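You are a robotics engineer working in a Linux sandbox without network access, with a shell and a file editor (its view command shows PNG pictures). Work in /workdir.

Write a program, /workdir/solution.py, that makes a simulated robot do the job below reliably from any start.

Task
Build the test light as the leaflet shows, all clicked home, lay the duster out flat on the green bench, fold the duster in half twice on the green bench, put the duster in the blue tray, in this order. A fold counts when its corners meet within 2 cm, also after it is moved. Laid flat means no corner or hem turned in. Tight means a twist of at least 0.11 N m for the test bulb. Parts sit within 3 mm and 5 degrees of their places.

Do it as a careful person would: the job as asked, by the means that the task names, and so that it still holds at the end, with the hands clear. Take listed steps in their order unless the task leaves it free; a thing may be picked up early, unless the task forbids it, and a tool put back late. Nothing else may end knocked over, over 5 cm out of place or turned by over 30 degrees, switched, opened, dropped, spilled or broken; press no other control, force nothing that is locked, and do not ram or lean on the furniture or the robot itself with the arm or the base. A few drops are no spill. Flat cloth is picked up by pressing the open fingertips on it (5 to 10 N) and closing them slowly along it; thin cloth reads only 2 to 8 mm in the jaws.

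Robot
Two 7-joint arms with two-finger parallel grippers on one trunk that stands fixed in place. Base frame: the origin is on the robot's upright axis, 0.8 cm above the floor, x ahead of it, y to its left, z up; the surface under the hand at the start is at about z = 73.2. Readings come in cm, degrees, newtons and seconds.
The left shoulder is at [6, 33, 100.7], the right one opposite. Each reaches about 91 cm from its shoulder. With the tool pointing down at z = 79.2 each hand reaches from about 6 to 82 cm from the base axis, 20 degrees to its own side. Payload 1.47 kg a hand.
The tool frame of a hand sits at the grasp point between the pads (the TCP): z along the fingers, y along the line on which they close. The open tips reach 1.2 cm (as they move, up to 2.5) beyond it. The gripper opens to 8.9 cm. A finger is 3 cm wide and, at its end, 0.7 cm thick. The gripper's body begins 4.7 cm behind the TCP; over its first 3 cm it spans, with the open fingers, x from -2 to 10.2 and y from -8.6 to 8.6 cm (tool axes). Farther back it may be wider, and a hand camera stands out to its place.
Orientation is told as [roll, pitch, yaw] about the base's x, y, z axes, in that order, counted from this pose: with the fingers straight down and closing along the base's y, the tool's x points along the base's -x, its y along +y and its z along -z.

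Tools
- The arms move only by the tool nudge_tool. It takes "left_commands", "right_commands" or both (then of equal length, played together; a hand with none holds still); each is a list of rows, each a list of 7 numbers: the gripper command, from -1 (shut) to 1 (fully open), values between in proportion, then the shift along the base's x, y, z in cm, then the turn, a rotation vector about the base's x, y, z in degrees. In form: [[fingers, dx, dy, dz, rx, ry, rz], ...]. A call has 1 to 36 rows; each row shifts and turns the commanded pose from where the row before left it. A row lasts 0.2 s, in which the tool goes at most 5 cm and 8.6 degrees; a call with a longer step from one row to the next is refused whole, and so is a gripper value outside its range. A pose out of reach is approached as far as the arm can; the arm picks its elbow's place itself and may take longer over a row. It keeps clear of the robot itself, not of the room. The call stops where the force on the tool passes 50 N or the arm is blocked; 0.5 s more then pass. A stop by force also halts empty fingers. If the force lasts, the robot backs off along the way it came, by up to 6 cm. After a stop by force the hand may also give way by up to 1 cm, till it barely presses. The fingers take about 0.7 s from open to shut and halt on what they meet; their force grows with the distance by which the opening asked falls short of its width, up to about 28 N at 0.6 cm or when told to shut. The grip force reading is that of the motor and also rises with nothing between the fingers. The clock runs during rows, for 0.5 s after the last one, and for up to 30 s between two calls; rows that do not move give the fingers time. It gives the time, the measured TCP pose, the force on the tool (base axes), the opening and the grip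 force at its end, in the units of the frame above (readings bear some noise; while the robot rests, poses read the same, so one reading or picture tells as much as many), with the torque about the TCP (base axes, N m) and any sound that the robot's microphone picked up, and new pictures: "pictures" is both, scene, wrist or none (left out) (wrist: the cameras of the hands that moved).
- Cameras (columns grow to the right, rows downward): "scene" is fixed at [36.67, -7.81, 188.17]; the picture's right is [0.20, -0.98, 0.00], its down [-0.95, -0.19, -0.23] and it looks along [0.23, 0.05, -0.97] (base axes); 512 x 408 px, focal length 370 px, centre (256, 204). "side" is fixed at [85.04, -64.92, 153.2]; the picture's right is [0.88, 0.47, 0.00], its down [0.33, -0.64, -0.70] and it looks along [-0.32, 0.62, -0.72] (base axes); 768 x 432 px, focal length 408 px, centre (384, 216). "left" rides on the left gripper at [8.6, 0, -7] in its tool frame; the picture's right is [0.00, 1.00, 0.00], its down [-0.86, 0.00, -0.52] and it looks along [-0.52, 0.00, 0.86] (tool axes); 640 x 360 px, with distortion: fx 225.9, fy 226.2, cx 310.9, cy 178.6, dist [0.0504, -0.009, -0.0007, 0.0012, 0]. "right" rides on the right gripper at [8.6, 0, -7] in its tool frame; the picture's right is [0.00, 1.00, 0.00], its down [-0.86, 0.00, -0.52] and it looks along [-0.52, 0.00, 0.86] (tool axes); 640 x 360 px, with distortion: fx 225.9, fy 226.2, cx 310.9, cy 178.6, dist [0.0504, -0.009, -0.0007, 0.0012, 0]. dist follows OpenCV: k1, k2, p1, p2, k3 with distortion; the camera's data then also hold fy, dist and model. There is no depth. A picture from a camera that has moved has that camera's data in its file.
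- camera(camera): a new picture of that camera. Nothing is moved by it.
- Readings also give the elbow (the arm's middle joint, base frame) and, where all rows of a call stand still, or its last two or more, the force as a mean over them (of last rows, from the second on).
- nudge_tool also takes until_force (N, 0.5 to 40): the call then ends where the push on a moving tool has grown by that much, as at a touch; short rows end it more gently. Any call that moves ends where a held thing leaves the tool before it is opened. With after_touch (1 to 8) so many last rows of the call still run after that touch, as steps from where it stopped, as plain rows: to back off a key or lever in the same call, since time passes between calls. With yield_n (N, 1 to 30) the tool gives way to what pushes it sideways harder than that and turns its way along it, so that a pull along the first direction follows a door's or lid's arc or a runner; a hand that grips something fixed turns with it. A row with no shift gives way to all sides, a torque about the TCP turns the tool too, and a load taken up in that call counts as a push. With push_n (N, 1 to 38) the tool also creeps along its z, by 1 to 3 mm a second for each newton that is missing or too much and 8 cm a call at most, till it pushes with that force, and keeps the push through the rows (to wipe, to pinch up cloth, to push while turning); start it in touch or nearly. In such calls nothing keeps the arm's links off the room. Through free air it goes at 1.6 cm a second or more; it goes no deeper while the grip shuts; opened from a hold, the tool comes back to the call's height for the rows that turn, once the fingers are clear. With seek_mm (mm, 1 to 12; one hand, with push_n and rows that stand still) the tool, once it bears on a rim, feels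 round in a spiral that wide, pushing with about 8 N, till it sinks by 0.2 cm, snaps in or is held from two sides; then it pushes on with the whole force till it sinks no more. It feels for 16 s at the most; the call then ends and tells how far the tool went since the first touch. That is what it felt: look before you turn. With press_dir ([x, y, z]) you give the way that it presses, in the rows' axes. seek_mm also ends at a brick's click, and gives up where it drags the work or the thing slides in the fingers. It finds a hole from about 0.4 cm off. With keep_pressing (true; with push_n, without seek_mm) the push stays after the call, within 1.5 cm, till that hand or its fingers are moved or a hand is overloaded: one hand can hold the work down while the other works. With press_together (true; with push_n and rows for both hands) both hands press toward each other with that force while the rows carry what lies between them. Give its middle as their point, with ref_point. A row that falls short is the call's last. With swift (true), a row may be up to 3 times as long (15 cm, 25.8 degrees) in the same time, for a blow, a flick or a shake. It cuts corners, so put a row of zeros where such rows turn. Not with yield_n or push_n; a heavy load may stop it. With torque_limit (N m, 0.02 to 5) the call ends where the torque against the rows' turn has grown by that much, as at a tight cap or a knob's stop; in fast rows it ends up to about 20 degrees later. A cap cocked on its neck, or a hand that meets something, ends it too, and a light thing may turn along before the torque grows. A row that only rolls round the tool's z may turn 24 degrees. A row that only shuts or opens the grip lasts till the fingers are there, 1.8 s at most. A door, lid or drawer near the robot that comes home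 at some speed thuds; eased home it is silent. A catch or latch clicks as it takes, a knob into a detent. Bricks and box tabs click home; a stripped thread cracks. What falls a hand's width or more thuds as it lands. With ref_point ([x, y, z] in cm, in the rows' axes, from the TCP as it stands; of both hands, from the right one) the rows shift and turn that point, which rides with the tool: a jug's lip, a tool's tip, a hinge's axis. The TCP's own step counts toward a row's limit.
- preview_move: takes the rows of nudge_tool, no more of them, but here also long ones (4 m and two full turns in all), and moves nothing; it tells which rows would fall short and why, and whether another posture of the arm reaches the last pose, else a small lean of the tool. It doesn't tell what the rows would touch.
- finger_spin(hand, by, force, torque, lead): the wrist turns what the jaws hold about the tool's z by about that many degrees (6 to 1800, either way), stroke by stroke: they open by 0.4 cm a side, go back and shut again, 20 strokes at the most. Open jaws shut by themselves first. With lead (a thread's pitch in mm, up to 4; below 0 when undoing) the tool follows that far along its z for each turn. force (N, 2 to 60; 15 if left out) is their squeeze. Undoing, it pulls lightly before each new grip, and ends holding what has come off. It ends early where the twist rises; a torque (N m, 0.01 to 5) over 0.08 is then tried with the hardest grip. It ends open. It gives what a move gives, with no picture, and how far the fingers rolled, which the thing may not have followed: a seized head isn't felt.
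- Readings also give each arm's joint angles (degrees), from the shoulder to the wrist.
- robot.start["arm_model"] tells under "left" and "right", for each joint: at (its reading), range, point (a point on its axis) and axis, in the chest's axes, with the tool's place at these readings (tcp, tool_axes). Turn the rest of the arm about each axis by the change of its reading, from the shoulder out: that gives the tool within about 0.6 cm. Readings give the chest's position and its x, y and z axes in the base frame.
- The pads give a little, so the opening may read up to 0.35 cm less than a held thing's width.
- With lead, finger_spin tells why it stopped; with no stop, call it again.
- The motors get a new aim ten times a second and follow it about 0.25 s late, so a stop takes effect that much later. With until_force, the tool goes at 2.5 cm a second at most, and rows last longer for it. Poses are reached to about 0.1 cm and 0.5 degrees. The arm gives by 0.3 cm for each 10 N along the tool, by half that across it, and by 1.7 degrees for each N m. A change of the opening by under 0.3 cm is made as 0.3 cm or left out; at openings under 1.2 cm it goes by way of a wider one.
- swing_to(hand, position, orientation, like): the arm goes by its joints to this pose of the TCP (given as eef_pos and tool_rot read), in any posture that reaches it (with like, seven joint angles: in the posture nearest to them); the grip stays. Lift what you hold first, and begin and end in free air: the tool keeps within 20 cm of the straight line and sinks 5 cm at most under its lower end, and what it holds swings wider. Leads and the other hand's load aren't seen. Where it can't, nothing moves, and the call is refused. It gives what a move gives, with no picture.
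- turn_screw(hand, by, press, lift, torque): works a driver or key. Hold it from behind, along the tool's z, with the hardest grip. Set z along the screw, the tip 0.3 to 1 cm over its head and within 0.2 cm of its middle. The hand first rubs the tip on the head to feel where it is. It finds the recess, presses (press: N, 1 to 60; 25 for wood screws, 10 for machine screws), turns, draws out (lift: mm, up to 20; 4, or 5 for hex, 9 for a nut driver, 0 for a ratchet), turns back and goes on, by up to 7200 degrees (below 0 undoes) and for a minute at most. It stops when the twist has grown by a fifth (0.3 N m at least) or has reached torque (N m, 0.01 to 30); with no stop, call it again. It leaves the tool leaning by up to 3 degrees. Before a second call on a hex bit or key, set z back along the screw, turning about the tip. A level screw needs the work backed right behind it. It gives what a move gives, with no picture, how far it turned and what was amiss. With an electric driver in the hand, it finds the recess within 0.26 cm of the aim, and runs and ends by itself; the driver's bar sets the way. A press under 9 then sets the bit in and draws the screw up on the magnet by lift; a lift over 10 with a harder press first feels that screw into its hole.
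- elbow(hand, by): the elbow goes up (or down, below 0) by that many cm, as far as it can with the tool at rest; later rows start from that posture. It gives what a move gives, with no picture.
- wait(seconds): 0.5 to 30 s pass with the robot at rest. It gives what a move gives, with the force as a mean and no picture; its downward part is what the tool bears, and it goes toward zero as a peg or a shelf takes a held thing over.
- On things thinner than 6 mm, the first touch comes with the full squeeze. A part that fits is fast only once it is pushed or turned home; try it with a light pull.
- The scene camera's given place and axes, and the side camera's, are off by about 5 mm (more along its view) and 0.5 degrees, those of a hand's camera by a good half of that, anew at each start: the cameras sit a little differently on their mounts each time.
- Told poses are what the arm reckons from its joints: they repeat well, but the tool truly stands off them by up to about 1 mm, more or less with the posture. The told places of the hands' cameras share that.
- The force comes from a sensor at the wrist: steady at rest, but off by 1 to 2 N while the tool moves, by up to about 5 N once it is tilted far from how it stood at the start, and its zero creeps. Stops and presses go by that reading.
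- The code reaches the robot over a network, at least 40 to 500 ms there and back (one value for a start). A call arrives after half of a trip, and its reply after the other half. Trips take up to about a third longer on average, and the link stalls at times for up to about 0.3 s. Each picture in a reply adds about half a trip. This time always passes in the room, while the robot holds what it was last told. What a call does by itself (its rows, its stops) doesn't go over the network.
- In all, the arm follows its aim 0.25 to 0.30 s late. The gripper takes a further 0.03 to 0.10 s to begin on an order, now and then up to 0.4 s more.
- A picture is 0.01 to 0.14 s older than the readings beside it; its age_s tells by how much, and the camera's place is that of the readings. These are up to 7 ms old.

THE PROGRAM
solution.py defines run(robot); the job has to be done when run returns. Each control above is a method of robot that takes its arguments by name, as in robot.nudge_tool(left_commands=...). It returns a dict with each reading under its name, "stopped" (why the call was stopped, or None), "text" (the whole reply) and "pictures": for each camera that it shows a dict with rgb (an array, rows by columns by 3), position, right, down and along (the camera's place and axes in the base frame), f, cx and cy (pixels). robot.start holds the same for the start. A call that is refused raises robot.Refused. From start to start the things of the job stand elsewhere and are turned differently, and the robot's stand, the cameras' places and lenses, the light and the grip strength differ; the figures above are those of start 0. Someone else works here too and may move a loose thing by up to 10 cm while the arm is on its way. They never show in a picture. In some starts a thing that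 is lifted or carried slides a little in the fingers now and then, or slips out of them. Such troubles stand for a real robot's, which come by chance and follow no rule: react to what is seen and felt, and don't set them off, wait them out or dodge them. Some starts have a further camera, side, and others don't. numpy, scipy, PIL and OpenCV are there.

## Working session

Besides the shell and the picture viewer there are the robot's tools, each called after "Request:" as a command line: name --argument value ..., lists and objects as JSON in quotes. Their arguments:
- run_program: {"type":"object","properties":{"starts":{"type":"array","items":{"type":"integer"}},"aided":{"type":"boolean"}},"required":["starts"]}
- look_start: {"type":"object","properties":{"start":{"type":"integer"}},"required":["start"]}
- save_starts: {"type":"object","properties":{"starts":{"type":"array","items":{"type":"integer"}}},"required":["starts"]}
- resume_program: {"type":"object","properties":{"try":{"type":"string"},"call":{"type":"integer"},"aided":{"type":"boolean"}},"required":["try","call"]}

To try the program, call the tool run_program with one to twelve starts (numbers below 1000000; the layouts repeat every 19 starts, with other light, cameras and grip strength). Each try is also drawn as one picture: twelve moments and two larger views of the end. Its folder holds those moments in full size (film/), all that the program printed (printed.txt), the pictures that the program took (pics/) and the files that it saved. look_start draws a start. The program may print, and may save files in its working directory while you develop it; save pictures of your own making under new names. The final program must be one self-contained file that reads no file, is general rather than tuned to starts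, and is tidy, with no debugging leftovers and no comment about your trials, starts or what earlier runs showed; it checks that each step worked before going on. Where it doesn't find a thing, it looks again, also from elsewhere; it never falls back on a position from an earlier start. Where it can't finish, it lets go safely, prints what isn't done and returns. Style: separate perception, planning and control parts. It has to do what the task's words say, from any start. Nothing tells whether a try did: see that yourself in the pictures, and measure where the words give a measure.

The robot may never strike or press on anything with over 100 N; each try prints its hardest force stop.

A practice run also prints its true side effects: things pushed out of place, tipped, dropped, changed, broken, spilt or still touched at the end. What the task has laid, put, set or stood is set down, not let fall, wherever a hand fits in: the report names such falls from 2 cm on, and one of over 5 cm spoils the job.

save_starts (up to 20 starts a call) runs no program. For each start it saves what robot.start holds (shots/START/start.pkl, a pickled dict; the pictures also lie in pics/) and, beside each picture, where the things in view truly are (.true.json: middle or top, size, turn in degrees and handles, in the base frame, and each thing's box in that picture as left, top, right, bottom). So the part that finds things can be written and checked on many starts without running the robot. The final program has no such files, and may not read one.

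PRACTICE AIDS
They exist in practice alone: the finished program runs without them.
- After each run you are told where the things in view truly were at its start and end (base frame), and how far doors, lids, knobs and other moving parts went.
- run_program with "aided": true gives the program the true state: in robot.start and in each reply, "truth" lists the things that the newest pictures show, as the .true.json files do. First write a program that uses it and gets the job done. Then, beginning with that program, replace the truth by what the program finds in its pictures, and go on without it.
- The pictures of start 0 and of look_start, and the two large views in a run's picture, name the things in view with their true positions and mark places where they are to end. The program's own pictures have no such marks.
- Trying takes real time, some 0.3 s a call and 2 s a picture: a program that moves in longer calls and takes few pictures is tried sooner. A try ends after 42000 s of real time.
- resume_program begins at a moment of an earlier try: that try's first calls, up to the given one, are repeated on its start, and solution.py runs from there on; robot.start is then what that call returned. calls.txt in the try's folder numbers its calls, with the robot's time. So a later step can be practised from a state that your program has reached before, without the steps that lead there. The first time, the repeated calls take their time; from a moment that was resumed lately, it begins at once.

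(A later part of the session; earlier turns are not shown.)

View /workdir/runs/177_start167/side.png

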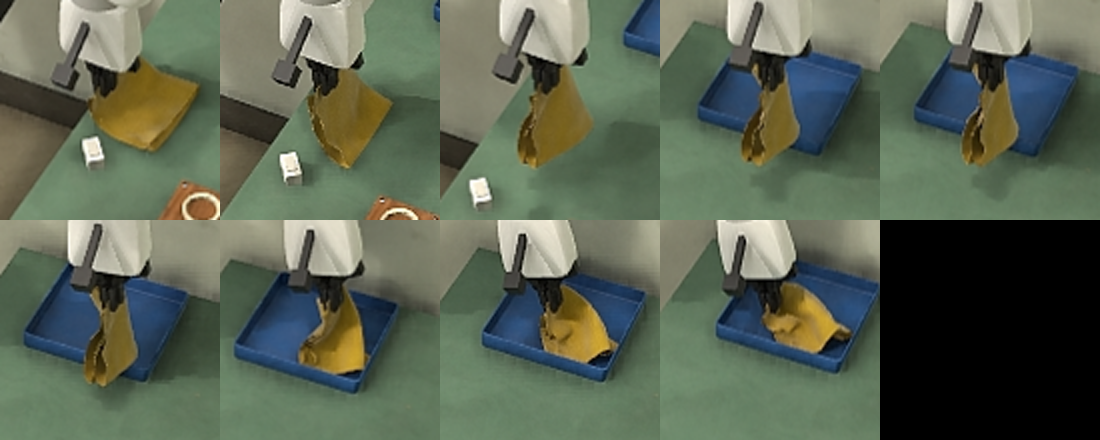

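```bash
cd /workdir && for d in runs/1[4-7]?_*; do [ -f $d/log.txt ] && awk -v d=$d '/ plan [lr][+-]/{p=$3" "$4" "$5" "$6; n++} /elbow #/{s=$0; gsub(/[\[\]]/," ",s); split(s,a," "); if ((a[9]>90||a[9]<-90) && prev ~ /scoop/) print d, p, substr($0,6)} {if ($0 !~ /elbow/) prev=$0}' $d/log.txt; done | cut -c1-170; grep -h " scoop #" runs/1[4-7]?_*/log.txt | wc -l; grep -c SHORT runs/1[6-7]?_*/log.txt | grep -v ":0"
cat > /tmp/a.py <<'E'
import sys; sys.path.insert(0,'dev')
from st import *
c,S=state('176_start167/c171')
P=FoldPlanner(S,c.hands); h=c.left
k=P.stow(np.array([[-24.1,19.9],[-10.4,19.9]]),-3); print(ds(k))
poses=np.concatenate([k.taking,k.way,k.landing])[:,0]
J,ok=h.arm.solve(h.frame@poses)
for p,j in zip(poses,J): print(p[:3,3].round(1),j.round())
E
python /tmp/a.py
```

```text
runs/158_start96 l-24:0/15:-12>30 r-24:0/15:0>30 w-180 c64    elbow #658 r [ 62  36   7 100 174 -44 -22]
runs/160_start94 l+-10:0/20:0>30 r+0:0/25:10>24 w-180 c10    elbow #544 l [ 141  -14 -130  140  161  -33  -71]
runs/171_start116 l+-10:0/25:0>24r r+0:0/25:10>30 w0 c9    elbow #605 l [ 115  -20 -112  143  146  -34  -62]
runs/176_start167 l-0:0/25:10>18 w0 c4     elbow #181 l [  64   28  -38  121 -154  -30   92]
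runs/177_start167 l-0:0/25:10>18 w0 c4     elbow #13 l [  60   26  -32  122 -160  -28   97]
280
runs/160_start94/log.txt:2
runs/162_start100/log.txt:28
runs/165_start115/log.txt:2
runs/176_start167/log.txt:1
runs/177_start167/log.txt:3
l-0,0/25,10>18 -8,55 w-0 c4
[-20.8  16.9   3.6] [ 33.   8.  -2. 151. -18.  13. -49.]
[-20.   16.9   0.7] [  41.   17.  -15.  142. -113.    5.   43.]
[-19.2  16.9   1.7] [  40.   15.  -15.  143. -106.    5.   34.]
[-18.4  16.9   3.6] [ 33.  10.  -4. 149. -29.   9. -40.]
[-20.6  16.9   4. ] [ 33.   7.  -2. 151. -17.  14. -50.]
[-21.   16.9   3.9] [ 33.   7.  -2. 152. -17.  13. -49.]
[-21.1  16.9   3.8] [ 33.   7.  -2. 152. -18.  13. -48.]
[-21.   16.9   3.9] [ 33.   7.  -2. 152. -18.  13. -49.]
[-18.7  16.9   7.5] [ 30.   6.  -0. 139.  -0.  34. -66.]
[-15.1  16.9  12.5] [ 29.   5.  -0. 130.  -0.  44. -68.]
[-10.4  16.9  19.5] [ 27.   7.  -0. 116.  -0.  57. -70.]
[ 9.2 52.1 19.9] [ -10.   37.    0.   74.    3.   58. -108.]
[ 9.2 52.1 14.9] [ -10.   40.    0.   78.    4.   52. -108.]
[ 4.4 52.1 13.9] [ -11.   31.    1.   94.    4.   44. -110.]
[-0.1 52.1 11.6] [ -13.   24.    1.  111.    8.   32. -115.]
[-4.3 52.1  7.8] [ -16.   21.    3.  124.   16.   18. -124.]
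[-6.3 52.1  5.3] [ -17.   22.    4.  128.   20.   14. -129.]
[-6.5 52.1  3.8] [ -18.   24.    5.  128.   21.   11. -130.]
[-7.1 52.1  4. ] [ -18.   23.    5.  129.   21.   11. -131.]
[-8.4 52.1  4.3] [ -19.   21.    5.  132.   23.   11. -133.]
[-7.4 52.1 10.2] [ -16.   15.    1.  126.    9.   28. -119.]
```

```bash
cd /workdir && python - <<'E'
import sys; sys.path.insert(0,'dev')
from ed import *
sub('45','''        cost += self.straight_wrist_cost * (joints[:, 5] < 4) * np.where(is_wall_in_reach, 8, 1)
''','''        is_straight = joints[:, 5] < np.where(np.abs(joints[:, 4]) < 70, 4, 7)
        cost += self.straight_wrist_cost * is_straight * np.where(is_wall_in_reach, 8, 1)
''')
sub('60','''    def rest(self):
''','''    def untwist(self):
        """Swings the forearm back if it has turned over, since that shortens the reach."""
        if abs(self.read("joint angles")[4]) > 100:
            with suppress(Refusal):
                self.swing(self.aim, self.arm.solve(self.frame @ self.aim[None])[0][0])

    def rest(self):
''')
sub('80','''            team = self.pick_up(duster, carry)
            offset =''','''            team = self.take_alone(duster, carry)
            team.move(*carry.way, step=1.8)
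            offset =''')
sub('80','''            team = self.pick_up(duster, carry)
            self.last_seen''','''            team = self.take_alone(duster, carry)
            team.move(*carry.way[:3], step=1.8)
            self.hand.untwist()
            team.move(*carry.way[3:], step=1.8)
            self.last_seen''')
sub('80','''    def pick_up(self, duster, carry):
''','''    def take_alone(self, duster, carry):
''')
sub('80','''        Team(hand).move(*carry.way, step=1.8)
''','')
E
cat > dev/v.py <<'E'
QUIT[0]=False; RESUME={167:'176_start167/c171'}
after(Hand,'untwist',lambda h,x:log('untwist',h.read('joint angles').round()))
E
./build.sh dev/trace.py dev/x1.py dev/v.py
```

```text
(no output)
```

Request:
resume_program --try "176_start167" --call 170 --aided true

```text
start 167: the program ran to its end; ended at 360 s after 26 calls; force stops 0; side effects: none; picture: runs/178_start167/film.png
truly, at the start (base frame, cm): skirt ring middle [40.3, -15.8, 73.9], turned 154.0 degrees; bulb holder middle [47.6, -14.9, 75.0], turned 41.0 degrees; test bulb middle [71.5, -17.4, 74.9], turned -80.0 degrees; switch module middle [42.3, 3.6, 74.2], turned 33.0 degrees; fuse bridge middle [72.3, 3.3, 73.7], turned 74.0 degrees; pilot neon middle [53.0, -0.2, 73.7], turned -151.0 degrees; probe terminal middle [78.1, 6.5, 73.7], turned 135.0 degrees; duster middle [60.0, 13.0, 75.1], its own corners [[52.0, 18.4, 73.1], [55.0, 9.6, 73.1], [57.7, 8.0, 77.9], [62.5, 18.9, 73.1]], 23% lying open; green bench top [68.7, -27.0, 73.0], turned -97.0 degrees; blue tray top [62.6, 47.8, 73.4], turned -97.0 degrees; solder reel middle [53.9, -37.3, 77.3], turned -97.0 degrees; folded beige shorts middle [50.4, -39.4, 75.4], turned -96.0 degrees; folded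 beige shorts middle [48.3, -40.7, 73.8], turned -98.0 degrees; red tape middle [46.5, -44.9, 77.2], turned -97.0 degrees; dish middle [71.6, -45.4, 74.1], turned -97.0 degrees; leaflet middle [91.9, -2.4, 86.3], turned -96.0 degrees
truly, at the end (base frame, cm): skirt ring middle [40.3, -15.8, 73.9], turned 154.0 degrees; bulb holder middle [47.6, -14.9, 75.0], turned 41.0 degrees; test bulb middle [71.5, -17.4, 74.9], turned -80.0 degrees; switch module middle [42.3, 3.6, 74.2], turned 33.0 degrees; fuse bridge middle [72.3, 3.3, 73.7], turned 74.0 degrees; pilot neon middle [51.6, -6.7, 73.7], turned 122.0 degrees; probe terminal middle [78.1, 6.5, 73.7], turned 135.0 degrees; duster middle [63.9, 47.2, 73.8], its own corners [[56.4, 41.9, 73.7], [56.2, 42.8, 73.6], [56.3, 42.1, 73.5], [56.1, 42.9, 74.0]], 26% lying open; green bench top [68.7, -27.0, 73.0], turned -97.0 degrees; blue tray top [62.6, 47.8, 73.4], turned -97.0 degrees; red tape middle [46.5, -44.9, 77.2], turned -97.0 degrees; blue tray middle [62.6, 47.8, 74.4], turned -97.0 degrees; folded beige shorts middle [50.4, -39.4, 75.4], turned -96.0 degrees; solder reel middle [53.9, -37.3, 77.3], turned -97.0 degrees; folded beige shorts middle [48.3, -40.7, 73.8], turned -98.0 degrees; dish middle [71.6, -45.4, 74.1], turned -97.0 degrees
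```

```bash
cd /workdir && cat runs/178_start167/log.txt | cut -c1-200
```

```text
   5 look 167 #3 f2 1.75 v1 1 a1.04 [-17.8  19.6] [14.1 13.9] [13.8 13.8] [[-6.4, -6.9, -6.3, -7.2], [-6.8, -6.1, -6.8, -5.9], [0.2, -0.3, -1.0, 0.2]] oh2.4/2.3
  14   plan l-10:0/25:10>18 w-0 c5
  30   scoop #11 l 0.32 y17 z 3.6 2.8 2.6 1.9
  47 untwist [ 23.   6.   5. 117.  -1.  57. -71.]
 110 look 167 #19 f2 1.09 v5 1 a1.00 [-0.8 54.8] [14.3 13.7] [13.  13.5] [[-6.4, -6.8, -6.5, -6.9], [-7.0, -6.2, -6.8, -6.1], [0.7, 0.6, 0.5, 1.0]]
```

```bash
cd /workdir && cat >> dev/v.py <<'E'
after(FoldPlanner,'__init__',lambda p,x,*a:[setattr(s,'straight_wrist_cost',0) for s in p.spaces.values()])
E
./build.sh dev/trace.py dev/x1.py dev/v.py
```

```text
(no output)
```

Request:
resume_program --try "176_start167" --call 170 --aided true

```text
start 167: the program ran to its end; ended at 380 s after 45 calls; force stops 0; side effects: none; picture: runs/179_start167/film.png
truly, at the start (base frame, cm): skirt ring middle [40.3, -15.8, 73.9], turned 154.0 degrees; bulb holder middle [47.6, -14.9, 75.0], turned 41.0 degrees; test bulb middle [71.5, -17.4, 74.9], turned -80.0 degrees; switch module middle [42.3, 3.6, 74.2], turned 33.0 degrees; fuse bridge middle [72.3, 3.3, 73.7], turned 74.0 degrees; pilot neon middle [53.0, -0.2, 73.7], turned -151.0 degrees; probe terminal middle [78.1, 6.5, 73.7], turned 135.0 degrees; duster middle [60.0, 13.0, 75.1], its own corners [[52.0, 18.4, 73.1], [55.0, 9.6, 73.1], [57.7, 8.0, 77.9], [62.5, 18.9, 73.1]], 23% lying open; green bench top [68.7, -27.0, 73.0], turned -97.0 degrees; blue tray top [62.6, 47.8, 73.4], turned -97.0 degrees; solder reel middle [53.9, -37.3, 77.3], turned -97.0 degrees; folded beige shorts middle [50.4, -39.4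, 75.4], turned -96.0 degrees; folded beige shorts middle [48.3, -40.7, 73.8], turned -98.0 degrees; red tape middle [46.5, -44.9, 77.2], turned -97.0 degrees; dish middle [71.6, -45.4, 74.1], turned -97.0 degrees; leaflet middle [91.9, -2.4, 86.3], turned -96.0 degrees
truly, at the end (base frame, cm): skirt ring middle [40.3, -15.8, 73.9], turned 154.0 degrees; bulb holder middle [47.6, -14.9, 75.0], turned 41.0 degrees; test bulb middle [71.5, -17.4, 74.9], turned -80.0 degrees; switch module middle [42.3, 3.6, 74.2], turned 33.0 degrees; fuse bridge middle [72.3, 3.3, 73.7], turned 74.0 degrees; pilot neon middle [51.6, -6.7, 73.7], turned 122.0 degrees; probe terminal middle [78.1, 6.5, 73.7], turned 135.0 degrees; duster middle [63.5, 45.4, 74.5], its own corners [[56.4, 42.0, 73.7], [56.0, 43.1, 73.6], [55.8, 42.6, 73.5], [56.2, 42.8, 74.0]], 19% lying open; green bench top [68.7, -27.0, 73.0], turned -97.0 degrees; blue tray top [62.6, 47.8, 73.4], turned -97.0 degrees; blue tray middle [62.6, 47.8, 74.4], turned -97.0 degrees; red tape middle [46.5, -44.9, 77.2], turned -97.0 degrees; folded beige shorts middle [50.4, -39.4, 75.4], turned -96.0 degrees; solder reel middle [53.9, -37.3, 77.3], turned -97.0 degrees; folded beige shorts middle [48.3, -40.7, 73.8], turned -98.0 degrees; dish middle [71.6, -45.4, 74.1], turned -97.0 degrees
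The duster: there is no clear way for the hand's camera; looking again.
The duster: there is no clear way for the hand's camera; looking again.
```

```bash
cd /workdir && cat runs/179_start167/log.txt | cut -c1-200; cat src/26_parts.py src/28_bench.py src/70_cell.py
```

```text
   5 look 167 #3 f2 1.75 v1 1 a1.04 [-17.8  19.6] [14.  13.9] [13.7 13.8] [[-6.3, -6.8, -6.2, -7.2], [-6.8, -6.1, -6.8, -6.0], [0.2, -0.3, -1.0, 0.2]] oh2.4/2.3
  13   plan l-0:0/25:10>18 w-0 c4
  31   scoop #12 l 0.32 y17 z 3.3 2.6 2.4 2.0
  41    elbow #14 l [  65   27  -38  123 -153  -28   90]
  58    # 16 swing_to was refused: it found no way there; nothing moved
  58 untwist [  49.   41.  -40.   74. -154.  -74.   90.]
  75    #17 SHORT left hand out of reach, approached as far as the arm can: row 14 (row 14: the arm is stretched; short by 0.7 cm and 0.0 degrees)
 105    # 20 swing_to was refused: it found no way there; nothing moved
 112    elbow #25 l [  15   55  -57   70 -133  -59  175]
 113    elbow #26 l [  15   55  -57   70 -133  -59  175]
 114    elbow #27 l [  15   55  -57   70 -133  -59  175]
 115    elbow #28 l [  15   55  -57   70 -133  -59  175]
 115 PRINT #28 The duster: there is no clear way for the hand's camera; looking again.
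 116    elbow #29 l [  15   55  -57   70 -133  -59  175]
 117    elbow #30 l [  15   55  -57   70 -133  -59  175]
 118    elbow #31 l [  15   55  -57   70 -133  -59  175]
 119    elbow #32 l [  15   55  -57   70 -133  -59  175]
 119 PRINT #32 The duster: there is no clear way for the hand's camera; looking again.
 120    elbow #33 l [  15   55  -57   70 -133  -59  175]
 121    elbow #34 l [  15   55  -57   70 -133  -59  175]
 129 look 167 #41 f2 1.17 v7 0 a0.69 [-1.1 52.3] [13.9 12.6] [3.5 7.2] [[-5.6, -6.4, -6.4, -6.1], [-5.3, -4.4, -5.0, -4.7], [0.7, 0.6, 0.5, 1.0]]
class Finder:
    """Fits a part's silhouette to the pixels of its colour in some views."""

    def __init__(self, part, views, alike=(), covers=()):
        """`alike` are pieces of other things that may look like the part; `covers` are pieces that may hide it."""
        self.part, self.layers = part, []
        for view in views:
            counted = view.unhidden * view.outside(alike)
            own, green = view.colours[part.colour] * counted, view.colours["green"]
            counted *= np.maximum(view.outside(covers), own + green > 0)
            evidence = own - (own == 0) * (0.3 + 0.7 * green) * counted
            self.layers.append((view, own, counted, cv2.GaussianBlur(evidence, (0, 0), 1.2)))

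    def overlap(self, pose):
        pieces, total = self.part.at(pose), 0
        for view, _, _, evidence in self.layers:
            window = view.window(np.concatenate(pieces), 1)
            total += np.vdot(view.silhouette(pieces, window), cut_out(evidence, window))
        return float(total)

    def quality(self, pose):
        """1 where the silhouettes are full of the part's colour and there is none round them; 0 for no likeness."""
        pieces, sums = self.part.at(pose), np.full((2, 2), 1e-6)
        for view, own, counted, _ in self.layers:
            margin = int(0.7 * view.focal[0] / length(view.eye - pose[:3, 3])) + 2
            window = view.window(np.concatenate(pieces), margin)
            inside, own, counted = view.silhouette(pieces, window), cut_out(own, window), cut_out(counted, window)
            around = cv2.dilate(inside, np.ones((2 * margin, 2 * margin))) - cv2.dilate(inside, np.ones((3, 3)))
            telling = np.maximum(own > 0, 0.5 + 0.5 * cut_out(view.colours["green"], window))
            sums += [[np.vdot(inside, own), np.vdot(inside, counted * telling)],
                     [np.vdot(around, own), np.vdot(around, counted)]]
        return sums[0, 0] / (sums[0, 1] + 10) - 2 * sums[1, 0] / (sums[1, 1] + 10)

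    def refine(self, pose, resting=True, stride=0.4):
        """The best pose near the given one: slid and turned on its support, or else free in space."""
        middle, per_cm = self.part.middle(pose), 100 / self.part.size.max()
        free = [0, 1, 5] if resting else list(range(6))
        if resting and self.part.is_round and abs(pose[2, 2]) > 0.99:
            free = [0, 1]

        def moved(values):
            change = np.eye(6)[:, free] @ values
            return pose_of(middle + change[:3], turn(change[3:] * per_cm)) @ shifted(pose, -middle)

        simplex = np.vstack([np.zeros(len(free)), stride * np.eye(len(free))])
        return moved(optimize.minimize(lambda values: -self.overlap(moved(values)), simplex[0], method="Nelder-Mead",
                                       options={"initial_simplex": simplex, "xatol": stride / 30, "fatol": np.inf}).x)

    def marks(self, pose):
        """Above 0 if the face that would be the part's top shows its bore, strip or rocker; below 0 if it is plain."""
        spots = grid((-1, -1), (1, 1), 0.1).reshape(-1, 2)
        spots = spots[length(spots) <= (1 if self.part.is_round else 2)]
        points = apply(pose, at_height(spots * (0.45 * self.part.size[:2] - 0.22), self.part.size[2] - 0.05))
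        slope, total = at_height(spots, 1), 0
        for view, *_ in self.layers:
            sight = view.eye - points.mean(0)
            if unit(sight) @ pose[:3, 2] > 0.02 * max(length(sight), 17) and view.sample(view.unhidden, points).min() == 1:
                shades = np.log(view.sample(view.rgb, points) + 40.0)
                contrast = np.std(shades - slope @ np.linalg.lstsq(slope, shades)[0])
                own, green = (view.sample(view.colours[name], points) for name in (self.part.colour, "green"))
                total += min(contrast / 0.024 - 2, 1 - 10 * np.mean(green > own) + 5 * np.mean(own + green == 0))
        return np.clip(total, -1, 1) * self.part.is_marked

    def fit(self, place, level=None):
        """The likeliest way in which the part rests at about that place, and by how much it beats the next one."""
        poses = []
        for tilt in self.part.tilts:
            yaws = [0] if self.part.is_round and tilt in (0, 180) else range(0, 360, 30)
            guesses = [raised(self.part.resting(place, yaw, tilt), level or support(place)) for yaw in yaws]
            poses.append(self.refine(max(guesses, key=self.overlap), stride=self.part.size.max() / 5))
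            if 0 < tilt < 180:
                poses.append(self.refine(self.part.reversed(poses[-1])))
        overlaps = np.array([self.overlap(pose) for pose in poses])
        scores = overlaps / np.abs(overlaps).max(initial=1) + 0.12 * np.array([self.marks(pose) for pose in poses])
        return poses[np.argmax(scores)], np.diff(np.sort(np.r_[-1, scores]))[-1]

    def search(self, low, high):
        """Poses within the rectangle at which the part may lie, the likeliest first."""
        cell, radius = 0.3, self.part.size.mean() / 2
        places = grid(low, high, cell)
        points = at_height(places, support(places) + self.part.size.min() * 0.6)
        own, counted = (sum(layer[0].sample(layer[k], points) for layer in self.layers) for k in (1, 2))
        share = own / np.maximum(counted, 1)
        near, far = (ndimage.gaussian_filter(share, spread * radius / cell, mode="nearest") for spread in (0.8, 2))
        blobs = near - 1.5 * far
        peaks = (blobs == ndimage.maximum_filter(blobs, int(2 * radius / cell))) & (blobs > 0.03)
        poses = [self.fit(place)[0] for place in places[peaks][np.argsort(-blobs[peaks])[:8]]]
        return [pose for pose in sorted(poses, key=self.quality, reverse=True) if self.quality(pose) > 0.3]


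def bench_extent(views):
    """Low and high corner of the part of the bench top that is seen round the board."""
    places = grid((-45, -60), (70, 110), 0.5)
    green = np.max([view.sample(view.colours["green"], at_height(places, 0)) for view in views], 0) > 0.5
    patches, _ = ndimage.label(ndimage.binary_opening(green, iterations=2))
    top = patches == np.argmax(np.bincount(patches.ravel())[1:]) + 1
    xs, ys = places[top.sum(1) > 16, 0, 0], places[0, top.sum(0) > 16, 1]
    return np.array([xs[0], ys[0]]), np.array([xs[-1], ys[-1]])


def bench_edge(views, outward, rough):
    """How far the bench top reaches in the outward direction, from those views that can't see the bench's side there."""
    reaches = np.arange(rough - 3, rough + 4, 0.1)
    places = at_height(reaches[:, None, None] * outward + np.arange(-10, 60, 0.2)[:, None] * np.abs(outward[::-1]), 0)
    drops = np.zeros(len(reaches) - 1)
    for view in (view for view in views if view.eye[:2] @ outward < rough - 1):
        is_seen = ndimage.minimum_filter1d(view.sample(view.unhidden, places), 9, axis=0)
        drops -= np.sum(np.diff(view.sample(view.colours["green"], places), axis=0) * is_seen[1:], 1)
    drops = np.convolve(drops, [1, 2, 3, 3, 2, 1], "valid")
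    return reaches[np.argmax(drops) + 3] if drops.max() > 60 else rough


def find_clutter(views, known, low, high, ground):
    """Points on whatever stands on the bench besides the known pieces: all space through which no ground is seen."""
    places = grid(np.maximum(low + 1.5, -40), np.minimum(high - 1.5, (34, 90)), 0.6)
    heights = np.r_[np.arange(0.3, CLUTTER_HEIGHT, 0.7), np.arange(CLUTTER_HEIGHT + 1, LEAFLET_HEIGHT, 1.5)]
    layers = []
    for view in views:
        clear = view.outside(known, 3)
        layers.append(np.dstack([sum(view.colours[name] for name in ground), view.unhidden * (1 - clear), view.unhidden * clear]))
    solid = np.zeros(places.shape[:2] + heights.shape, bool)
    for level, height in enumerate(heights):
        seen = np.max([view.sample(layer, at_height(places, height)) for view, layer in zip(views, layers)], 0) > 0.5
        green, explained, unexplained = np.moveaxis(seen, -1, 0)
        below = solid[..., level - 1] if level else ndimage.binary_opening(~green & (unexplained | ~explained))
        solid[..., level] = below & ~green
    tallest = np.minimum(CLUTTER_EDGE_HEIGHT + 0.3 * ndimage.distance_transform_edt(solid[..., 0]), CLUTTER_HEIGHT)
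    solid &= heights < (tallest + LEAFLET_SLOPE * np.maximum(places[..., 0] - low[0] - BACK_ROW, 0))[..., None]
    sides, tops = (solid & ~ndimage.binary_erosion(solid, np.ones(shape)) for shape in ((3, 3, 1), (1, 1, 3)))
    tops[::2], tops[:, ::2], tops[..., 0] = False, False, False
    x, y, z = np.nonzero(sides | tops)
    return at_height(places[x, y], heights[z])


class Scene:
    """What is known of the bench: its extent, the parts' poses and everything else that stands on it."""

    def __init__(self, views):
        self.low, self.high = bench_extent(views)
        self.poses, self.fitted, self.tray, self.clutter = {}, [], None, None
        self.update_edges(views)
        self.update_clutter(views)

    def update_edges(self, views):
        """Measures the bench's front edge, and its left one, beside which there is a wall."""
        self.low[0], self.high[1] = -bench_edge(views, -BACK, -self.low[0]), bench_edge(views, BACK[::-1], self.high[1])

    def pieces(self):
        return [BOARD] + RIM_PIECES + [piece for part, pose in self.poses.items() for piece in part.at(pose)]

    def finder(self, part, views):
        others = [(other.colour, piece) for other, pose in self.poses.items() if other is not part for piece in other.at(pose)]
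        alike = RIM_PIECES + [piece for colour, piece in others if colour == part.colour or (colour, part) == ("brown", FUSE)]
        floor = [box((self.low[0] - 12, y, 0), (self.low[0] + 1, y + 10, 0)) for y in range(-40, 70, 10)]
        return Finder(part, views, alike + floor, [piece for _, piece in others])

    def update(self, views, low, high):
        """Finds the loose parts within the rectangle anew, each at a place of its own, and then the clutter."""
        self.poses = {part: self.poses[part] for part in self.fitted}
        sightings = []
        for part in (part for part in KIT if part not in self.fitted):
            finder = self.finder(part, views)
            poses = finder.search(np.maximum(low, self.low + 1), high)[:3]
            sightings.append([(part, pose, finder.quality(pose) - 0.45) for pose in poses] + [None])

        def worth(choice):
            found = [sighting for sighting in choice if sighting]
            clash = any(length(a.middle(pose_a) - b.middle(pose_b)) < 0.4 * (a.size[:2].min() + b.size[:2].min())
                        for (a, pose_a, _), (b, pose_b, _) in itertools.combinations(found, 2))
            return -1 if clash else sum(excess * abs(excess) for _, _, excess in found)

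        self.poses.update(sighting[:2] for sighting in max(itertools.product(*sightings), key=worth) if sighting)
        self.update_clutter(views)

    def update_clutter(self, views, ground=("green",)):
        known = self.pieces() + ([] if self.tray is None else [apply(self.tray, TRAY)])
        self.clutter = find_clutter(views, known, self.low, self.high, ground)

    def update_tray(self, views):
        outline = Outline.find(views, "blue", TRAY_HEIGHT, (self.low[0], 0), self.high + 3)
        middle, sides, yaw = cv2.minAreaRect(outline.points.astype(np.float32)) if outline else (0, 0, 0)
        if np.abs(np.subtract(sides, TRAY_SIDE)).max() > 2:
            raise Mishap("the tray isn't seen")
        self.tray = pose_of(at_height(middle, 0), turn(UP * yaw))

    def update_duster_side(self, views):
        """Finds the tray, the bench's edges, and the clutter apart from the duster."""
        self.update_tray(views)
        self.update_edges(views)
        self.update_clutter(views, ground=("green", "yellow"))

    def space(self, without=(), board=True, more=()):
        things = [apply(pose, part.skin) for part, pose in self.poses.items() if part not in without]
        things += [] if self.tray is None else [apply(self.tray, TRAY_SKIN)]
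        return Space(np.concatenate([self.clutter, *more] + things + [BOARD_SKIN] * board), self.high[1] + 0.3)


class Workcell:
    """Both hands at the bench, with what they have seen of it. One hand works while the other is parked."""

    def __init__(self, link):
        self.link = link
        self.left, self.right = self.hands = Hand(link, "left"), Hand(link, "right")
        self.scene, self.parked = None, []

    def other(self, hand):
        return self.right if hand is self.left else self.left

    def rounds(self, count):
        """Counts the rounds of a step, as long as there is time for the job."""
        for number in range(count):
            if self.link.reading["clock"] > TIME_LIMIT:
                raise Failure("the job takes too long")
            yield number

    def find_bench(self):
        """Finds the board, which sets the work frame: first roughly, then closely with each hand."""
        for shift in ((0, 0, 0), (-6, 0, 4), (14, 0, 0)):
            for hand in self.hands if any(shift) else ():
                hand.move(shifted(hand.aim, shift))
            picture = self.link.call("camera", camera="scene")["pictures"]["scene"]
            views = [hand.view() for hand in self.hands] + [View(picture, View.told_pose(picture))]
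            frame, share = find_board(views, (15, -65), (100, 65), USUAL_BENCH_HEIGHT + np.arange(-3, 4), range(-45, 46, 3), 0.5)
            if share > 0.45:
                break
        else:
            raise Failure("the test light's board is nowhere to be seen")
        self.left.frame = self.right.frame = frame
        for hand in (self.right, self.left):
            self.scene = Scene([view.placed_in(self.right.frame) for view in views])
            self.park(hand)
            self.use(hand)

    def park(self, hand):
        if hand not in self.parked:
            space = self.scene.space()
            hand.travel(space, space.parking(hand))
            self.parked.append(hand)

    def use(self, hand):
        """Gets the other hand out of the way and this one ready."""
        self.park(self.other(hand))
        self.parked = [self.other(hand)]
        for attempt in range(3):
            if not hand.is_calibrated:
                try:
                    self.calibrate(hand, attempt)
                except Mishap as mishap:
                    print(f"Finding the board with the {hand.side} hand: {mishap}")
        if not hand.is_calibrated:
            raise Failure("the board can't be measured")
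        return hand

    def look(self, hand, points, distance, direction=UP, roll=None):
        """A view of the points through the hand's camera."""
        space = self.scene.space(more=[hand.stands])
        for roll in (roll, 0, 80, -80):
            with suppress(NoWay):
                hand.travel(space, space.viewpoint(hand, points, distance, direction, roll), FULL_OPENING)
                hand.rest()
                return hand.view()
        raise Mishap("there is no clear way for the hand's camera")

    def calibrate(self, hand, attempt):
        """Measures the board's place for this hand, and its camera's mount, from two far and five near views."""
        top, outward = BOARD[1::2], hand.outward((0, 0)) + 50 * attempt
        views = [self.look(hand, top * [2, 1.5, 1], 29, roll=-40 + 30 * attempt)]
        board, share = find_board(views, (-22, -28), (22, 28), np.arange(-3.5, 4, 0.5), range(-8, 9), 0.25)
        if share < 0.35:
            raise Mishap("the board isn't where it seemed to be")
        hand.frame, views = hand.frame @ board, [views[0].placed_in(board)]
        for distance, roll, side, slant in ((28, 40, 180, 0.35), (17, 110, 90, 0.5), (17, 55, 180, 0.5), (17, 0, 0, 0),
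                                            (17, -55, -90, 0.5), (17, -110, 180, 0.5)):
            views.append(self.look(hand, top, distance, at_height(heading(outward + side) * slant, 1), roll))
        board, hand.mount = calibrate(views, hand.told_mount)
        hand.frame, hand.is_calibrated = hand.frame @ board, True
        if not self.other(hand).is_calibrated:
            self.other(hand).frame = hand.frame

    def survey(self, hand, wide=False):
        """Looks the bench over for the loose parts and the clutter."""
        xs, ys = ((-13, 3, 18), (-26, -4, 18, 38)) if wide else ((-11, 12), (-9, 15))
        patches = [slab(20, 30, 0, 1) + (x, y, 0) for row, x in enumerate(xs) for y in ys[::1 - 2 * (row % 2)]]
        views = []
        for patch in patches:
            try:
                views.append(self.look(hand, patch, 27))
            except Mishap as mishap:
                print(f"Looking the bench over: {mishap}")
        if not views:
            raise Mishap("the bench can't be looked over")
        self.scene.update(views, (-30, ys[0] - 17), (xs[-1] + 12, ys[-1] + 17))
```

```bash
cd /workdir && cat src/75_build.py
```

```text
class Builder:
    """Fits the parts of the test light, one after another."""

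    def __init__(self, cell):
        self.cell, self.scene, self.sounds = cell, cell.scene, cell.link.sounds
        reaches = [length(hand.shoulder[:2] - HOLDER.seat[:2, 3]) for hand in cell.hands]
        self.main = cell.left if reaches[0] < reaches[1] and reaches[1] > 64 else cell.right
        self.hand, self.doubted, self.heard = cell.use(self.main), [], 0

    def fit(self, part):
        """Works on the part until it is home. One that twice won't click is taken out of its seat and set in again."""
        just_seated, tries = False, 0
        for _ in self.cell.rounds(16):
            try:
                if not just_seated or part in (RING, BULB):
                    self.locate(part)
                just_seated = False
                if is_in_seat(part, self.scene.poses[part]) and tries < 2:
                    tries += 1
                    self.secure(part)
                    return
                if part is BULB and tries:
                    break
                just_seated, tries = self.advance(part), 0
            except Mishap as mishap:
                print(f"The {part.name}: {mishap}; looking again.")
                self.hand.let_go()
        raise Failure(f"the {part.name} can't be fitted")

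    def locate(self, part):
        """Looks closely where the part should be; if it isn't there, ever more widely, under the duster and in its seat."""
        last_seen = part.middle(self.scene.poses[part])[:2] if part in self.scene.poses else np.array([0, 15])
        searches = (None, False), (self.hand, False), (self.hand, True), (self.cell.other(self.hand), True)
        for hand, wide in searches:
            if hand:
                self.hand = self.cell.use(hand)
                if wide:
                    self.uncover(last_seen)
                self.cell.survey(hand, wide)
            if part in self.scene.poses and self.inspect(part):
                return
        self.scene.poses[part] = part.seat
        if not self.inspect(part):
            raise Failure(f"the {part.name} is nowhere to be seen")

    def uncover(self, place):
        """Slides the duster away from the place, if it lies near enough to hide a part that was there."""
        try:
            views = [self.cell.look(self.hand, slab(24, 24, 0, 1) + at_height(place + (0, y), 0), 27) for y in (0, 14)]
            duster = Outline.find(views, "yellow", 1, place - 30, place + 30)
            if duster and length(duster.points - place).min() < 10:
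                self.scene.update_clutter(views, ground=("green", "yellow"))
                space, hem = self.scene.space(more=[self.hand.stands]), duster.points[np.argmin(length(duster.points - place))]
                start, end = hem + np.outer((6, 16), unit(duster.middle - hem))
                self.hand.drag(space, plan_turn(space, self.hand, start, [end], 0), TURN_OPENING)
        except Mishap as mishap:
            print(f"Looking under the duster: {mishap}.")

    def inspect(self, part):
        """Takes close views until it is clear how the part lies. False if it isn't there."""
        pose, views = self.scene.poses[part], []
        on_board = support(part.middle(pose)) > 0
        for side in (None, 0, 180, 90, -90):
            middle = part.middle(pose)
            if not side:
                toward = bearing(pose[:3, 2]) if abs(pose[2, 2]) < 0.7 else self.hand.outward(middle) + 180
            direction = UP if side is None else at_height(heading(toward + side), 1)
            around = slab(*[part.size.max() + 1] * 2, -1, 1) + middle
            try:
                views.append(self.cell.look(self.hand, around, 12.5 + part.size.max() * 0.7, direction))
            except Mishap:
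                continue
            finder = self.scene.finder(part, views)
            if on_board and len(views) == 1:
                continue
            if is_in_seat(part, pose):
                seated = finder.refine(pose, resting=False, stride=0.2)
                if is_in_seat(part, seated) and finder.quality(seated) > 0.6:
                    self.scene.poses[part] = seated
                    return True
            resting, margin = finder.fit(middle)
            if len(views) > 1 and (on_board or finder.quality(resting) < 0.75):
                guesses = [pose, resting] + ([finder.fit(middle, HOLDER_TOP)[0]] if on_board else [])
                free = max((finder.refine(finder.refine(guess), resting=False) for guess in guesses), key=finder.overlap)
                if finder.overlap(free) > 1.05 * finder.overlap(resting):
                    resting, margin = free, 1
            pose = resting
            if finder.quality(pose) < 0.4:
                return False
            top_is_known = len(views) > 2 or not part.is_marked or finder.marks(pose) > 0.3
            if len(views) > 1 and top_is_known and margin > 0.025 and finder.quality(pose) > 0.7:
                break
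        self.scene.poses[part] = pose
        return bool(views) and finder.quality(pose) > 0.55

    def advance(self, part):
        """Brings the part one step nearer to its seat with whichever hand can, and tells whether it is in it now."""
        hand, plan = next(((hand, plan) for hand, plan in self.options(part) if plan is not None), (None, None))
        if plan is None:
            del self.scene.poses[part]
            raise Mishap("there is no way to take it")
        if hand is not self.hand:
            self.hand = self.cell.use(hand)
        elif isinstance(plan, Transfer):
            return self.carry(part, plan)
        else:
            self.drag(part, *plan)
        return False

    def options(self, part):
        """Hands, each with what it can do for the part or with None, the most useful first."""
        hands = self.hand, self.cell.other(self.hand)
        planners = [TransferPlanner(self.scene, hand, part, self.scene.poses[part]) for hand in hands]
        for next_hand, planner in itertools.product((self.main, self.cell.other(self.main)), planners):
            yield planner.hand, planner.step(next_hand)
        for hand in hands:
            yield hand, plan_drag(self.scene, hand, part)
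        for planner in planners:
            yield planner.hand, next(planner.relocations(self.main), None)

    def drag(self, part, start, end):
        hand = self.hand
        hand.travel(self.scene.space(), raised(start, 3), 0)
        hand.rest()
        hand.touch(start, 0.3, 0.3)
        hand.bear(4)
        hand.nudge((end - start)[:3, 3], count=8)
        hand.move(raised(hand.pose, 3), step=1)
        self.scene.poses[part] = shifted(self.scene.poses[part], (end - start)[:3, 3] / 2)

    def carry(self, part, transfer):
        """Takes the part, sets it down and tells whether that was in its seat. If it won't go there, it is put back."""
        hand, space = self.hand, self.scene.space(without=[part])
        self.take(part, transfer)
        load = apply(inverse(transfer.grip), part.skin[::4])
        for goal, into_seat in ((transfer.goal, transfer.into_seat), (transfer.start, False)):
            place, depth = goal @ transfer.grip, part.seat_depth * into_seat
            hand.travel(space, raised(place, depth + 1.5), load=load)
            hand.rest()
            self.check_grip(transfer)
            self.heard = len(self.sounds)
            if self.set_down(part, place, into_seat):
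                self.check_grip(transfer)
                hand.fingers(hand.opening + 0.4, *[transfer.width + 0.9] * 2)
                self.scene.poses[part] = goal
                hand.move(raised(hand.pose, 3.5), step=1.5)
                return into_seat
            hand.move(raised(hand.pose, 3), step=1.5)
        raise Mishap("it can't be set down")

    def take(self, part, transfer):
        """Grips the part and lifts it. A last look may call that off once, if the part seems to have moved."""
        hand, pick = self.hand, transfer.start @ transfer.grip
        hand.travel(self.scene.space(), raised(pick, 3.5), transfer.opening)
        hand.rest()
        finder = self.scene.finder(part, [hand.view()])
        pose = finder.refine(transfer.start, stride=0.2)
        has_moved = finder.quality(pose) < 0.35 or length((pose @ transfer.grip - pick)[:3, 3]) > 0.5
        if has_moved and not any(length(part.middle(transfer.start) - place) < 0.3 for place in self.doubted):
            self.doubted.append(part.middle(transfer.start))
            raise Mishap("it has moved")
        with hand.venturing(pick):
            if hand.touch(pick, 0, 0.3, force=5, step=0.5) > 0.3:
                raise Mishap("the fingers met something")
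            hand.fingers(transfer.width + 0.4, 0, 0)
            self.check_grip(transfer)
        hand.move(raised(pick, 3.5), step=1.5)

    def check_grip(self, transfer):
        if not 0.72 * transfer.width < self.hand.opening < transfer.width + 0.35:
            raise Mishap("it isn't in the fingers")

    def set_down(self, part, place, into_seat):
        """Lowers the held part until it bears, and tells whether it got to its place."""
        hand, enough = self.hand, 0.75 if part in (RING, BULB) else 0.36
        height = hand.touch(place, 1, 0.3, force=2.5)
        if not into_seat:
            return height < 1.2
        for spiral in (4, 8):
            if height > enough:
                hand.fingers(0, 0, 0, push=10, seek_mm=spiral)
                before, height = height, hand.pose[2, 3] - place[2, 3]
                if part is not BULB and before - height > 0.5 * part.seat_depth:
                    return height > -0.7
        return -0.7 < height < enough

    def secure(self, part):
        """Clicks or screws home a part that stands in its seat."""
        self.hand = self.cell.use(self.main)
        if part is BULB:
            self.screw_in()
        elif part is not RING:
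            self.press_home(part)
        self.scene.poses[part] = TIGHT_BULB if part is BULB else part.seat
        self.scene.fitted.append(part)
        self.heard = len(self.sounds)

    def has_clicked(self):
        """Whether the catch of the part in work was last heard to shut."""
        return self.sounds[self.heard:][-1:] == ["snap"]

    def are_catches_shut(self):
        """Whether every catch that was heard to spring was heard to shut again."""
        return self.sounds.count("snap") - self.sounds.count("pop") >= sum(part in RIMS for part in self.scene.fitted)

    def check_catches(self):
        """A knock on the bulb may spring the holder's catch. Then the bulb is tightened and the catch shut once more."""
        if not self.are_catches_shut():
            self.hand = self.cell.use(self.main)
            self.screw_in()

    def press_home(self, part):
        """Sets the fingertips on the part's top and pushes until it has clicked."""
        hand, opening = self.hand, 1.4 * (part is HOLDER)
        press = plan_press(self.scene.space([part], board=False), hand, apply(part.seat, UP * part.size[2]), opening)
        hand.travel(self.scene.space(), raised(press, 2), opening)
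        hand.rest()
        if not -0.45 < hand.touch(press, 0.6, 0.3) < 0.55:
            raise Mishap("it doesn't stand in its seat")
        hand.bear(41, until=self.has_clicked)
        hand.bear(3)
        hand.move(raised(hand.pose, 2.5), step=1.5)
        if not self.has_clicked():
            raise Mishap("it didn't click home")

    def screw_in(self):
        """Turns the bulb stroke by stroke until it resists a firm twist, and leaves the holder's catch shut."""
        hand = self.hand
        globe, lowest = apply(BULB.seat, UP * GLOBE_HEIGHT), TIGHT_BULB[2, 3] + GLOBE_HEIGHT
        globe[2] = np.clip(apply(self.scene.poses[BULB], UP * GLOBE_HEIGHT)[2], lowest, globe[2])
        stroke = plan_stroke(self.scene.space(without=[BULB]), hand, globe)
        middle, angle = stroke[len(stroke) // 2], 8 * (len(stroke) - 1)
        self.centre_bulb(globe, stroke)
        for _ in self.cell.rounds(1100 // angle + 4):
            self.grip_bulb(globe, stroke[0], 16)
            height = hand.pose[2, 3]
            stop = hand.nudge(-UP * BULB_PITCH * angle / 360, -UP * angle, len(stroke) - 1, torque_limit=0.08)
            globe[2] = max(globe[2] - height + hand.pose[2, 3], lowest)
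            self.release_bulb()
            self.latch_holder(middle)
            if "torque" in stop:
                is_tight = self.wring(globe, middle)
                if self.latch_holder(middle) and is_tight:
                    hand.move(raised(hand.pose, 4), step=1.5)
                    return
        raise Mishap("it doesn't get tight")

    def centre_bulb(self, globe, stroke):
        """Rights a bulb that leans in the holder by turning the loosely closed fingers round it."""
        hand, ends = self.hand, globe_grip(globe + 0.2 * UP, stroke[[-1, 0]])
        hand.travel(self.scene.space(), ends[0], 8)
        hand.fingers(7, 6, 5.4, 4.9, 4.9)
        hand.nudge(twist=UP * 8 * (len(stroke) - 1), count=len(stroke) - 1)

    def grip_bulb(self, globe, rotation, push, until=lambda: False):
        hand = self.hand
        hand.move(globe_grip(globe, rotation))
        hand.rest()
        hand.fingers(4.8, 0, 0)
        if abs(hand.opening - 2 * GLOBE_RADIUS) > 0.5:
            raise Mishap("it isn't in the fingers")
        hand.bear(push, until)

    def release_bulb(self):
        self.hand.bear(0)
        self.hand.fingers(6, 6)

    def wring(self, globe, rotation):
        """Turns the bulb on in small steps, and tells whether it took clearly more twist than counts as tight."""
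        self.grip_bulb(globe, rotation, 24)
        twists = [0]
        while len(twists) < 13 and sum(twists[-2:]) < 3.2 * TIGHT_TWIST:
            self.hand.nudge(twist=-UP * 2.5)
            twists.append(self.hand.twist)
        self.release_bulb()
        return np.mean(twists[-2:]) > 1.3 * TIGHT_TWIST

    def latch_holder(self, rotation):
        """Turning the bulb may spring the holder's catch. This shuts it, with the fingertips on the skirt ring."""
        over_ring = apply(RING.seat, UP * (RING.size[2] + 1.8))
        for angle in (0, 40, -40):
            if not self.are_catches_shut():
                self.grip_bulb(over_ring, turn(UP * angle) @ rotation, 41, until=self.are_catches_shut)
                self.release_bulb()
        return self.are_catches_shut()
```

```bash
cd /workdir && python - <<'E'
import sys; sys.path.insert(0,'dev')
from ed import *
block('60','    def untwist(self):','    def rest(self):','')
sub('80','''            team = self.take_alone(duster, carry)
            team.move(*carry.way, step=1.8)
            offset =''','''            team = self.pick_up(duster, carry)
            offset =''')
sub('80','''            team = self.take_alone(duster, carry)
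            team.move(*carry.way[:3], step=1.8)
            self.hand.untwist()
            team.move(*carry.way[3:], step=1.8)
            self.last_seen''','''            team = self.pick_up(duster, carry)
            self.last_seen''')
sub('80','''    def take_alone(self, duster, carry):
''','''    def pick_up(self, duster, carry):
''')
sub('80','''        return Team(hand)
''','''        Team(hand).move(*carry.way, step=1.8)
        return Team(hand)
''')
E
grep -n -A12 "def raise_elbow" src/60_hand.py; cat src/20_view.py; cat dev/col.py dev/ps.py; cat runs/173_start170/printed.txt; ls runs/173_start170/pics/*.png | wc -l; ./build.sh
```

```text
230:    def raise_elbow(self, drift=15):
231-        """Brings the arm back to its usual posture if it has drifted from it by that angle."""
232-        if abs(self.read("joint angles")[2]) > drift:
233-            self.link.call("elbow", hand=self.side, by=20)
234-
235-    def rest(self):
236-        """Lets the arm settle in free air, and takes the force felt there as zero."""
237-        self.link.call("wait", seconds=0.5)
238-        self.force_zero, self.torque_zero = self.read("wrist_force"), self.read("ft_torque")
239-
240-    @property
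241-    def force(self):
242-        return (self.read("wrist_force") - self.force_zero) @ self.frame[:3, :3]
# ======================================================================================
# Perception
# ======================================================================================


class View:
    """One picture with the camera that took it, placed in the work frame."""

    def __init__(self, picture, pose, tool=None, opening=None):
        self.rgb = np.ascontiguousarray(picture["rgb"])
        self.focal = np.array([picture["f"], picture.get("fy", picture["f"])])
        self.centre = np.array([picture["cx"], picture["cy"]])
        self.distortion = np.array(picture.get("dist", np.zeros(5)), float)
        self.pose, self.tool, self.opening = pose, tool, opening

    @staticmethod
    def told_pose(picture):
        axes = np.column_stack([picture["right"], picture["down"], picture["along"]])
        return pose_of(picture["position"], turn(turn_vector(axes)))

    def placed_in(self, frame):
        """The same view, told in another frame."""
        view = copy(self)
        view.pose, view.tool = inverse(frame) @ self.pose, None if self.tool is None else inverse(frame) @ self.tool
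        return view

    @property
    def eye(self):
        return self.pose[:3, 3]

    def project(self, points):
        local = (np.asarray(points, float) - self.eye) @ self.pose[:3, :3]
        x, y = np.moveaxis(local[..., :2] / np.maximum(local[..., 2:], 0.2), -1, 0)
        k1, k2, p1, p2, k3 = self.distortion
        r = np.minimum(x * x + y * y, 4)
        gain = 1 + r * (k1 + r * (k2 + r * k3)) + 2 * np.clip(p1 * y + p2 * x, -0.1, 0.1)
        return np.stack([x * gain + p2 * r, y * gain + p1 * r], -1) * self.focal + self.centre

    @cached_property
    def unhidden(self):
        """1 where the picture shows the room, 0 where the hand's own fingers are in the way."""
        mask = np.ones(self.rgb.shape[:2], np.uint8)
        if self.tool is not None:
            for corners, side in itertools.product(gripper_boxes(self.opening)[:5], (1, -1)):
                pixels = self.project(apply(self.tool, box(*corners) * [1, side, 1]))
                cv2.fillConvexPoly(mask, cv2.convexHull(np.clip(pixels, -4000, 4000).astype(np.int32)), 0)
        return cv2.erode(mask, np.ones((9, 9), np.uint8), borderValue=0).astype(np.float32)

    @cached_property
    def colours(self):
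        """A mask for each colour name. Colours are judged against the bench's green, which evens out the light."""
        red, green, blue = np.moveaxis(np.log(cv2.GaussianBlur(self.rgb.astype(np.float32), (0, 0), 0.7) + 6), -1, 0)
        shades = np.stack([red - green, blue - green, green])
        bench = (np.abs(2 * green - red - blue - 0.5) < 0.25) & (np.abs(red - blue) < 0.75) & (green > 3.6)
        usual = np.median(shades[:, bench], 1) if bench.sum() > 2000 else np.array([-0.17, -0.21, 4.75])
        warmth, blueness, light = shades - usual[:, None, None]
        masks = {"green": (warmth < 0.115 + 0.12 * np.minimum(light + 0.7, 0)) & (np.abs(blueness + 0.08) < 0.32) & (red < 5.4),
                 "blue": (blueness - warmth > 0.45) & (light > -1.8),
                 "red": (warmth > 0.8) & (warmth + light > -0.6) & (blueness > -0.4),
                 "yellow": (blueness < -0.4) & (warmth + 0.3 * blueness < 0.33)}
        rest = ~np.any(list(masks.values()), 0)
        masks["wood"] = rest & (warmth > 0.42) & (blueness < -0.1) & (light > -1.0)
        masks["brown"] = rest & ~(masks["wood"] & (light > 3 * blueness - 0.1)) & ((warmth > 0.25) & (light < 0.1) | (light < -1.7))
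        masks["black"] = rest & (warmth < 0.28) & (light < np.minimum(6 * (blueness - 0.13), 0).clip(-0.8))
        masks["pale"] = rest & (warmth < 0.34) & (np.abs(blueness) < 0.25) & (light > -0.85)
        masks["pale"] = masks["pale"] * np.where(masks["black"], 0.4, 1)
        mirroring = (warmth < 0.36) & (light < surroundings(light) - 0.8)
        masks["black"] = fill_marks(masks["black"] | mirroring, masks["yellow"])
        return {name: (mask * self.unhidden).astype(np.float32) for name, mask in masks.items()}

    def sample(self, image, points, outside=0.0):
        """Values of an image of this view at the given points."""
        pixels = self.project(points).astype(np.float32)
        table = pixels.reshape(-1, pixels.shape[-2], 2)
        values = cv2.remap(image, table, None, cv2.INTER_LINEAR, borderValue=(outside,) * 4)
        return values.reshape(pixels.shape[:-1] + image.shape[2:])

    def window(self, points, margin):
        """Left, top, width and height of the part of the picture round the points."""
        pixels = np.clip(self.project(points), -margin, np.array(self.rgb.shape[1::-1]) + margin)
        return tuple(int(v) for v in (*(pixels.min(0) - margin), *(np.ptp(pixels, axis=0) + 2 * margin)))

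    def silhouette(self, pieces, window):
        """How much of each pixel of the window the convex pieces cover."""
        canvas = np.zeros((4 * window[3], 4 * window[2]), np.uint8)
        pixels = np.clip((self.project(np.concatenate(pieces)) - window[:2]) * 4 + 1.5, -1e4, 1e4)
        for corners in np.split(np.round(16 * pixels).astype(np.int32), np.cumsum([len(p) for p in pieces])[:-1]):
            cv2.fillConvexPoly(canvas, cv2.convexHull(corners), 255, shift=4)
        return cv2.resize(canvas, window[2:], interpolation=cv2.INTER_AREA) / np.float32(255)

    def outside(self, pieces, margin=2):
        """1 in all pixels that are clear of the convex pieces by the margin."""
        if not len(pieces):
            return np.ones_like(self.unhidden)
        covered = self.silhouette(pieces, (0, 0, *self.unhidden.shape[::-1]))
        return cv2.erode(1 - covered, np.ones((2 * margin + 1,) * 2))


def surroundings(light):
    """The usual brightness round each pixel."""
    small = cv2.resize(np.clip(50 * (light + 3), 0, 255).astype(np.uint8), None, fx=0.25, fy=0.25, interpolation=cv2.INTER_AREA)
    return cv2.resize(cv2.medianBlur(small, 31), light.shape[::-1]) / 50 - 3


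def fill_marks(mask, marks):
    """The mask with those of its holes filled that hold a mark."""
    holes, _ = ndimage.label(ndimage.binary_fill_holes(ndimage.binary_closing(mask, iterations=2)) & ~mask)
    return mask | (holes > 0) & np.isin(holes, holes[marks])


def cut_out(image, window):
    return cv2.warpAffine(image, np.float32([[1, 0, -window[0]], [0, 1, -window[1]]]), window[2:])


import sys,glob,json; sys.path.insert(0,'dev')
from lib import *
from PIL import Image
def pv(f):
    d=json.load(open(f[:-4]+'.json')); d['rgb']=np.array(Image.open(f).convert('RGB')); return View(d,View.told_pose(d))
PAL=dict(green=(0,120,0),blue=(255,0,0),red=(0,0,255),yellow=(0,220,220),pale=(230,230,230),brown=(20,40,90),wood=(40,110,200),black=(60,60,60))
def paint(v):
    o=np.zeros(v.rgb.shape,np.uint8)
    for n,c in PAL.items(): o[v.colours[n]>.5]=c
    return o
if __name__=='__main__':
  ims=[]
  for f in sorted(glob.glob('runs/173_start161/pics/5[56]*.png'))[-6:]:
    v=pv(f); r,g,b=np.moveaxis(np.log(cv2.GaussianBlur(v.rgb.astype(np.float32),(0,0),.7)+6),-1,0); s=np.stack([r-g,b-g,g])
    bench=np.all(np.abs(s[:2]+.24)<.22,0)&(s[0]+s[1]<-.25)&(g>3.6); print(bench.sum(),np.median(s[:,bench],1).round(2), np.median(s[:,(s[1]>.1)],1).round(2), np.median(s[:,(s[0]<.06)&(s[1]<-.2)],1).round(2))
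    ims.append(cv2.resize(paint(v),(426,240),interpolation=cv2.INTER_AREA))
  cv2.imwrite('m.png',np.vstack([np.hstack(ims[:3]),np.hstack(ims[3:])]))
import sys,glob,cv2,numpy as np
ims=[]
for a in sys.argv[1:]:
    r,n=a.split('/'); F=sorted(glob.glob('runs/%s/pics/*.png'%r.replace(':','_start'))+glob.glob('runs/%s/pics/*.jpg'%r.replace(':','_start')),key=lambda f:int(f.split('/')[-1].split('_')[0]))
    for k in n.split(','): ims.append(cv2.resize(cv2.imread(F[int(k)]),(426,240),interpolation=cv2.INTER_AREA)); print(F[int(k)].split('/')[-1],end=' ')
while len(ims)%3: ims.append(0*ims[0])
cv2.imwrite('m.png',np.vstack([np.hstack(ims[i:i+3]) for i in range(0,len(ims),3)]))
The test bulb: it has moved; looking again.
The test bulb: it has moved; looking again.
Stopped because the test bulb is nowhere to be seen. Not done: fit the test bulb; fit the switch; fit the fuse bridge; fit the probe terminal; fit the pilot neon; lay the duster flat, fold it twice and put it in the tray; check the catches.
173
```

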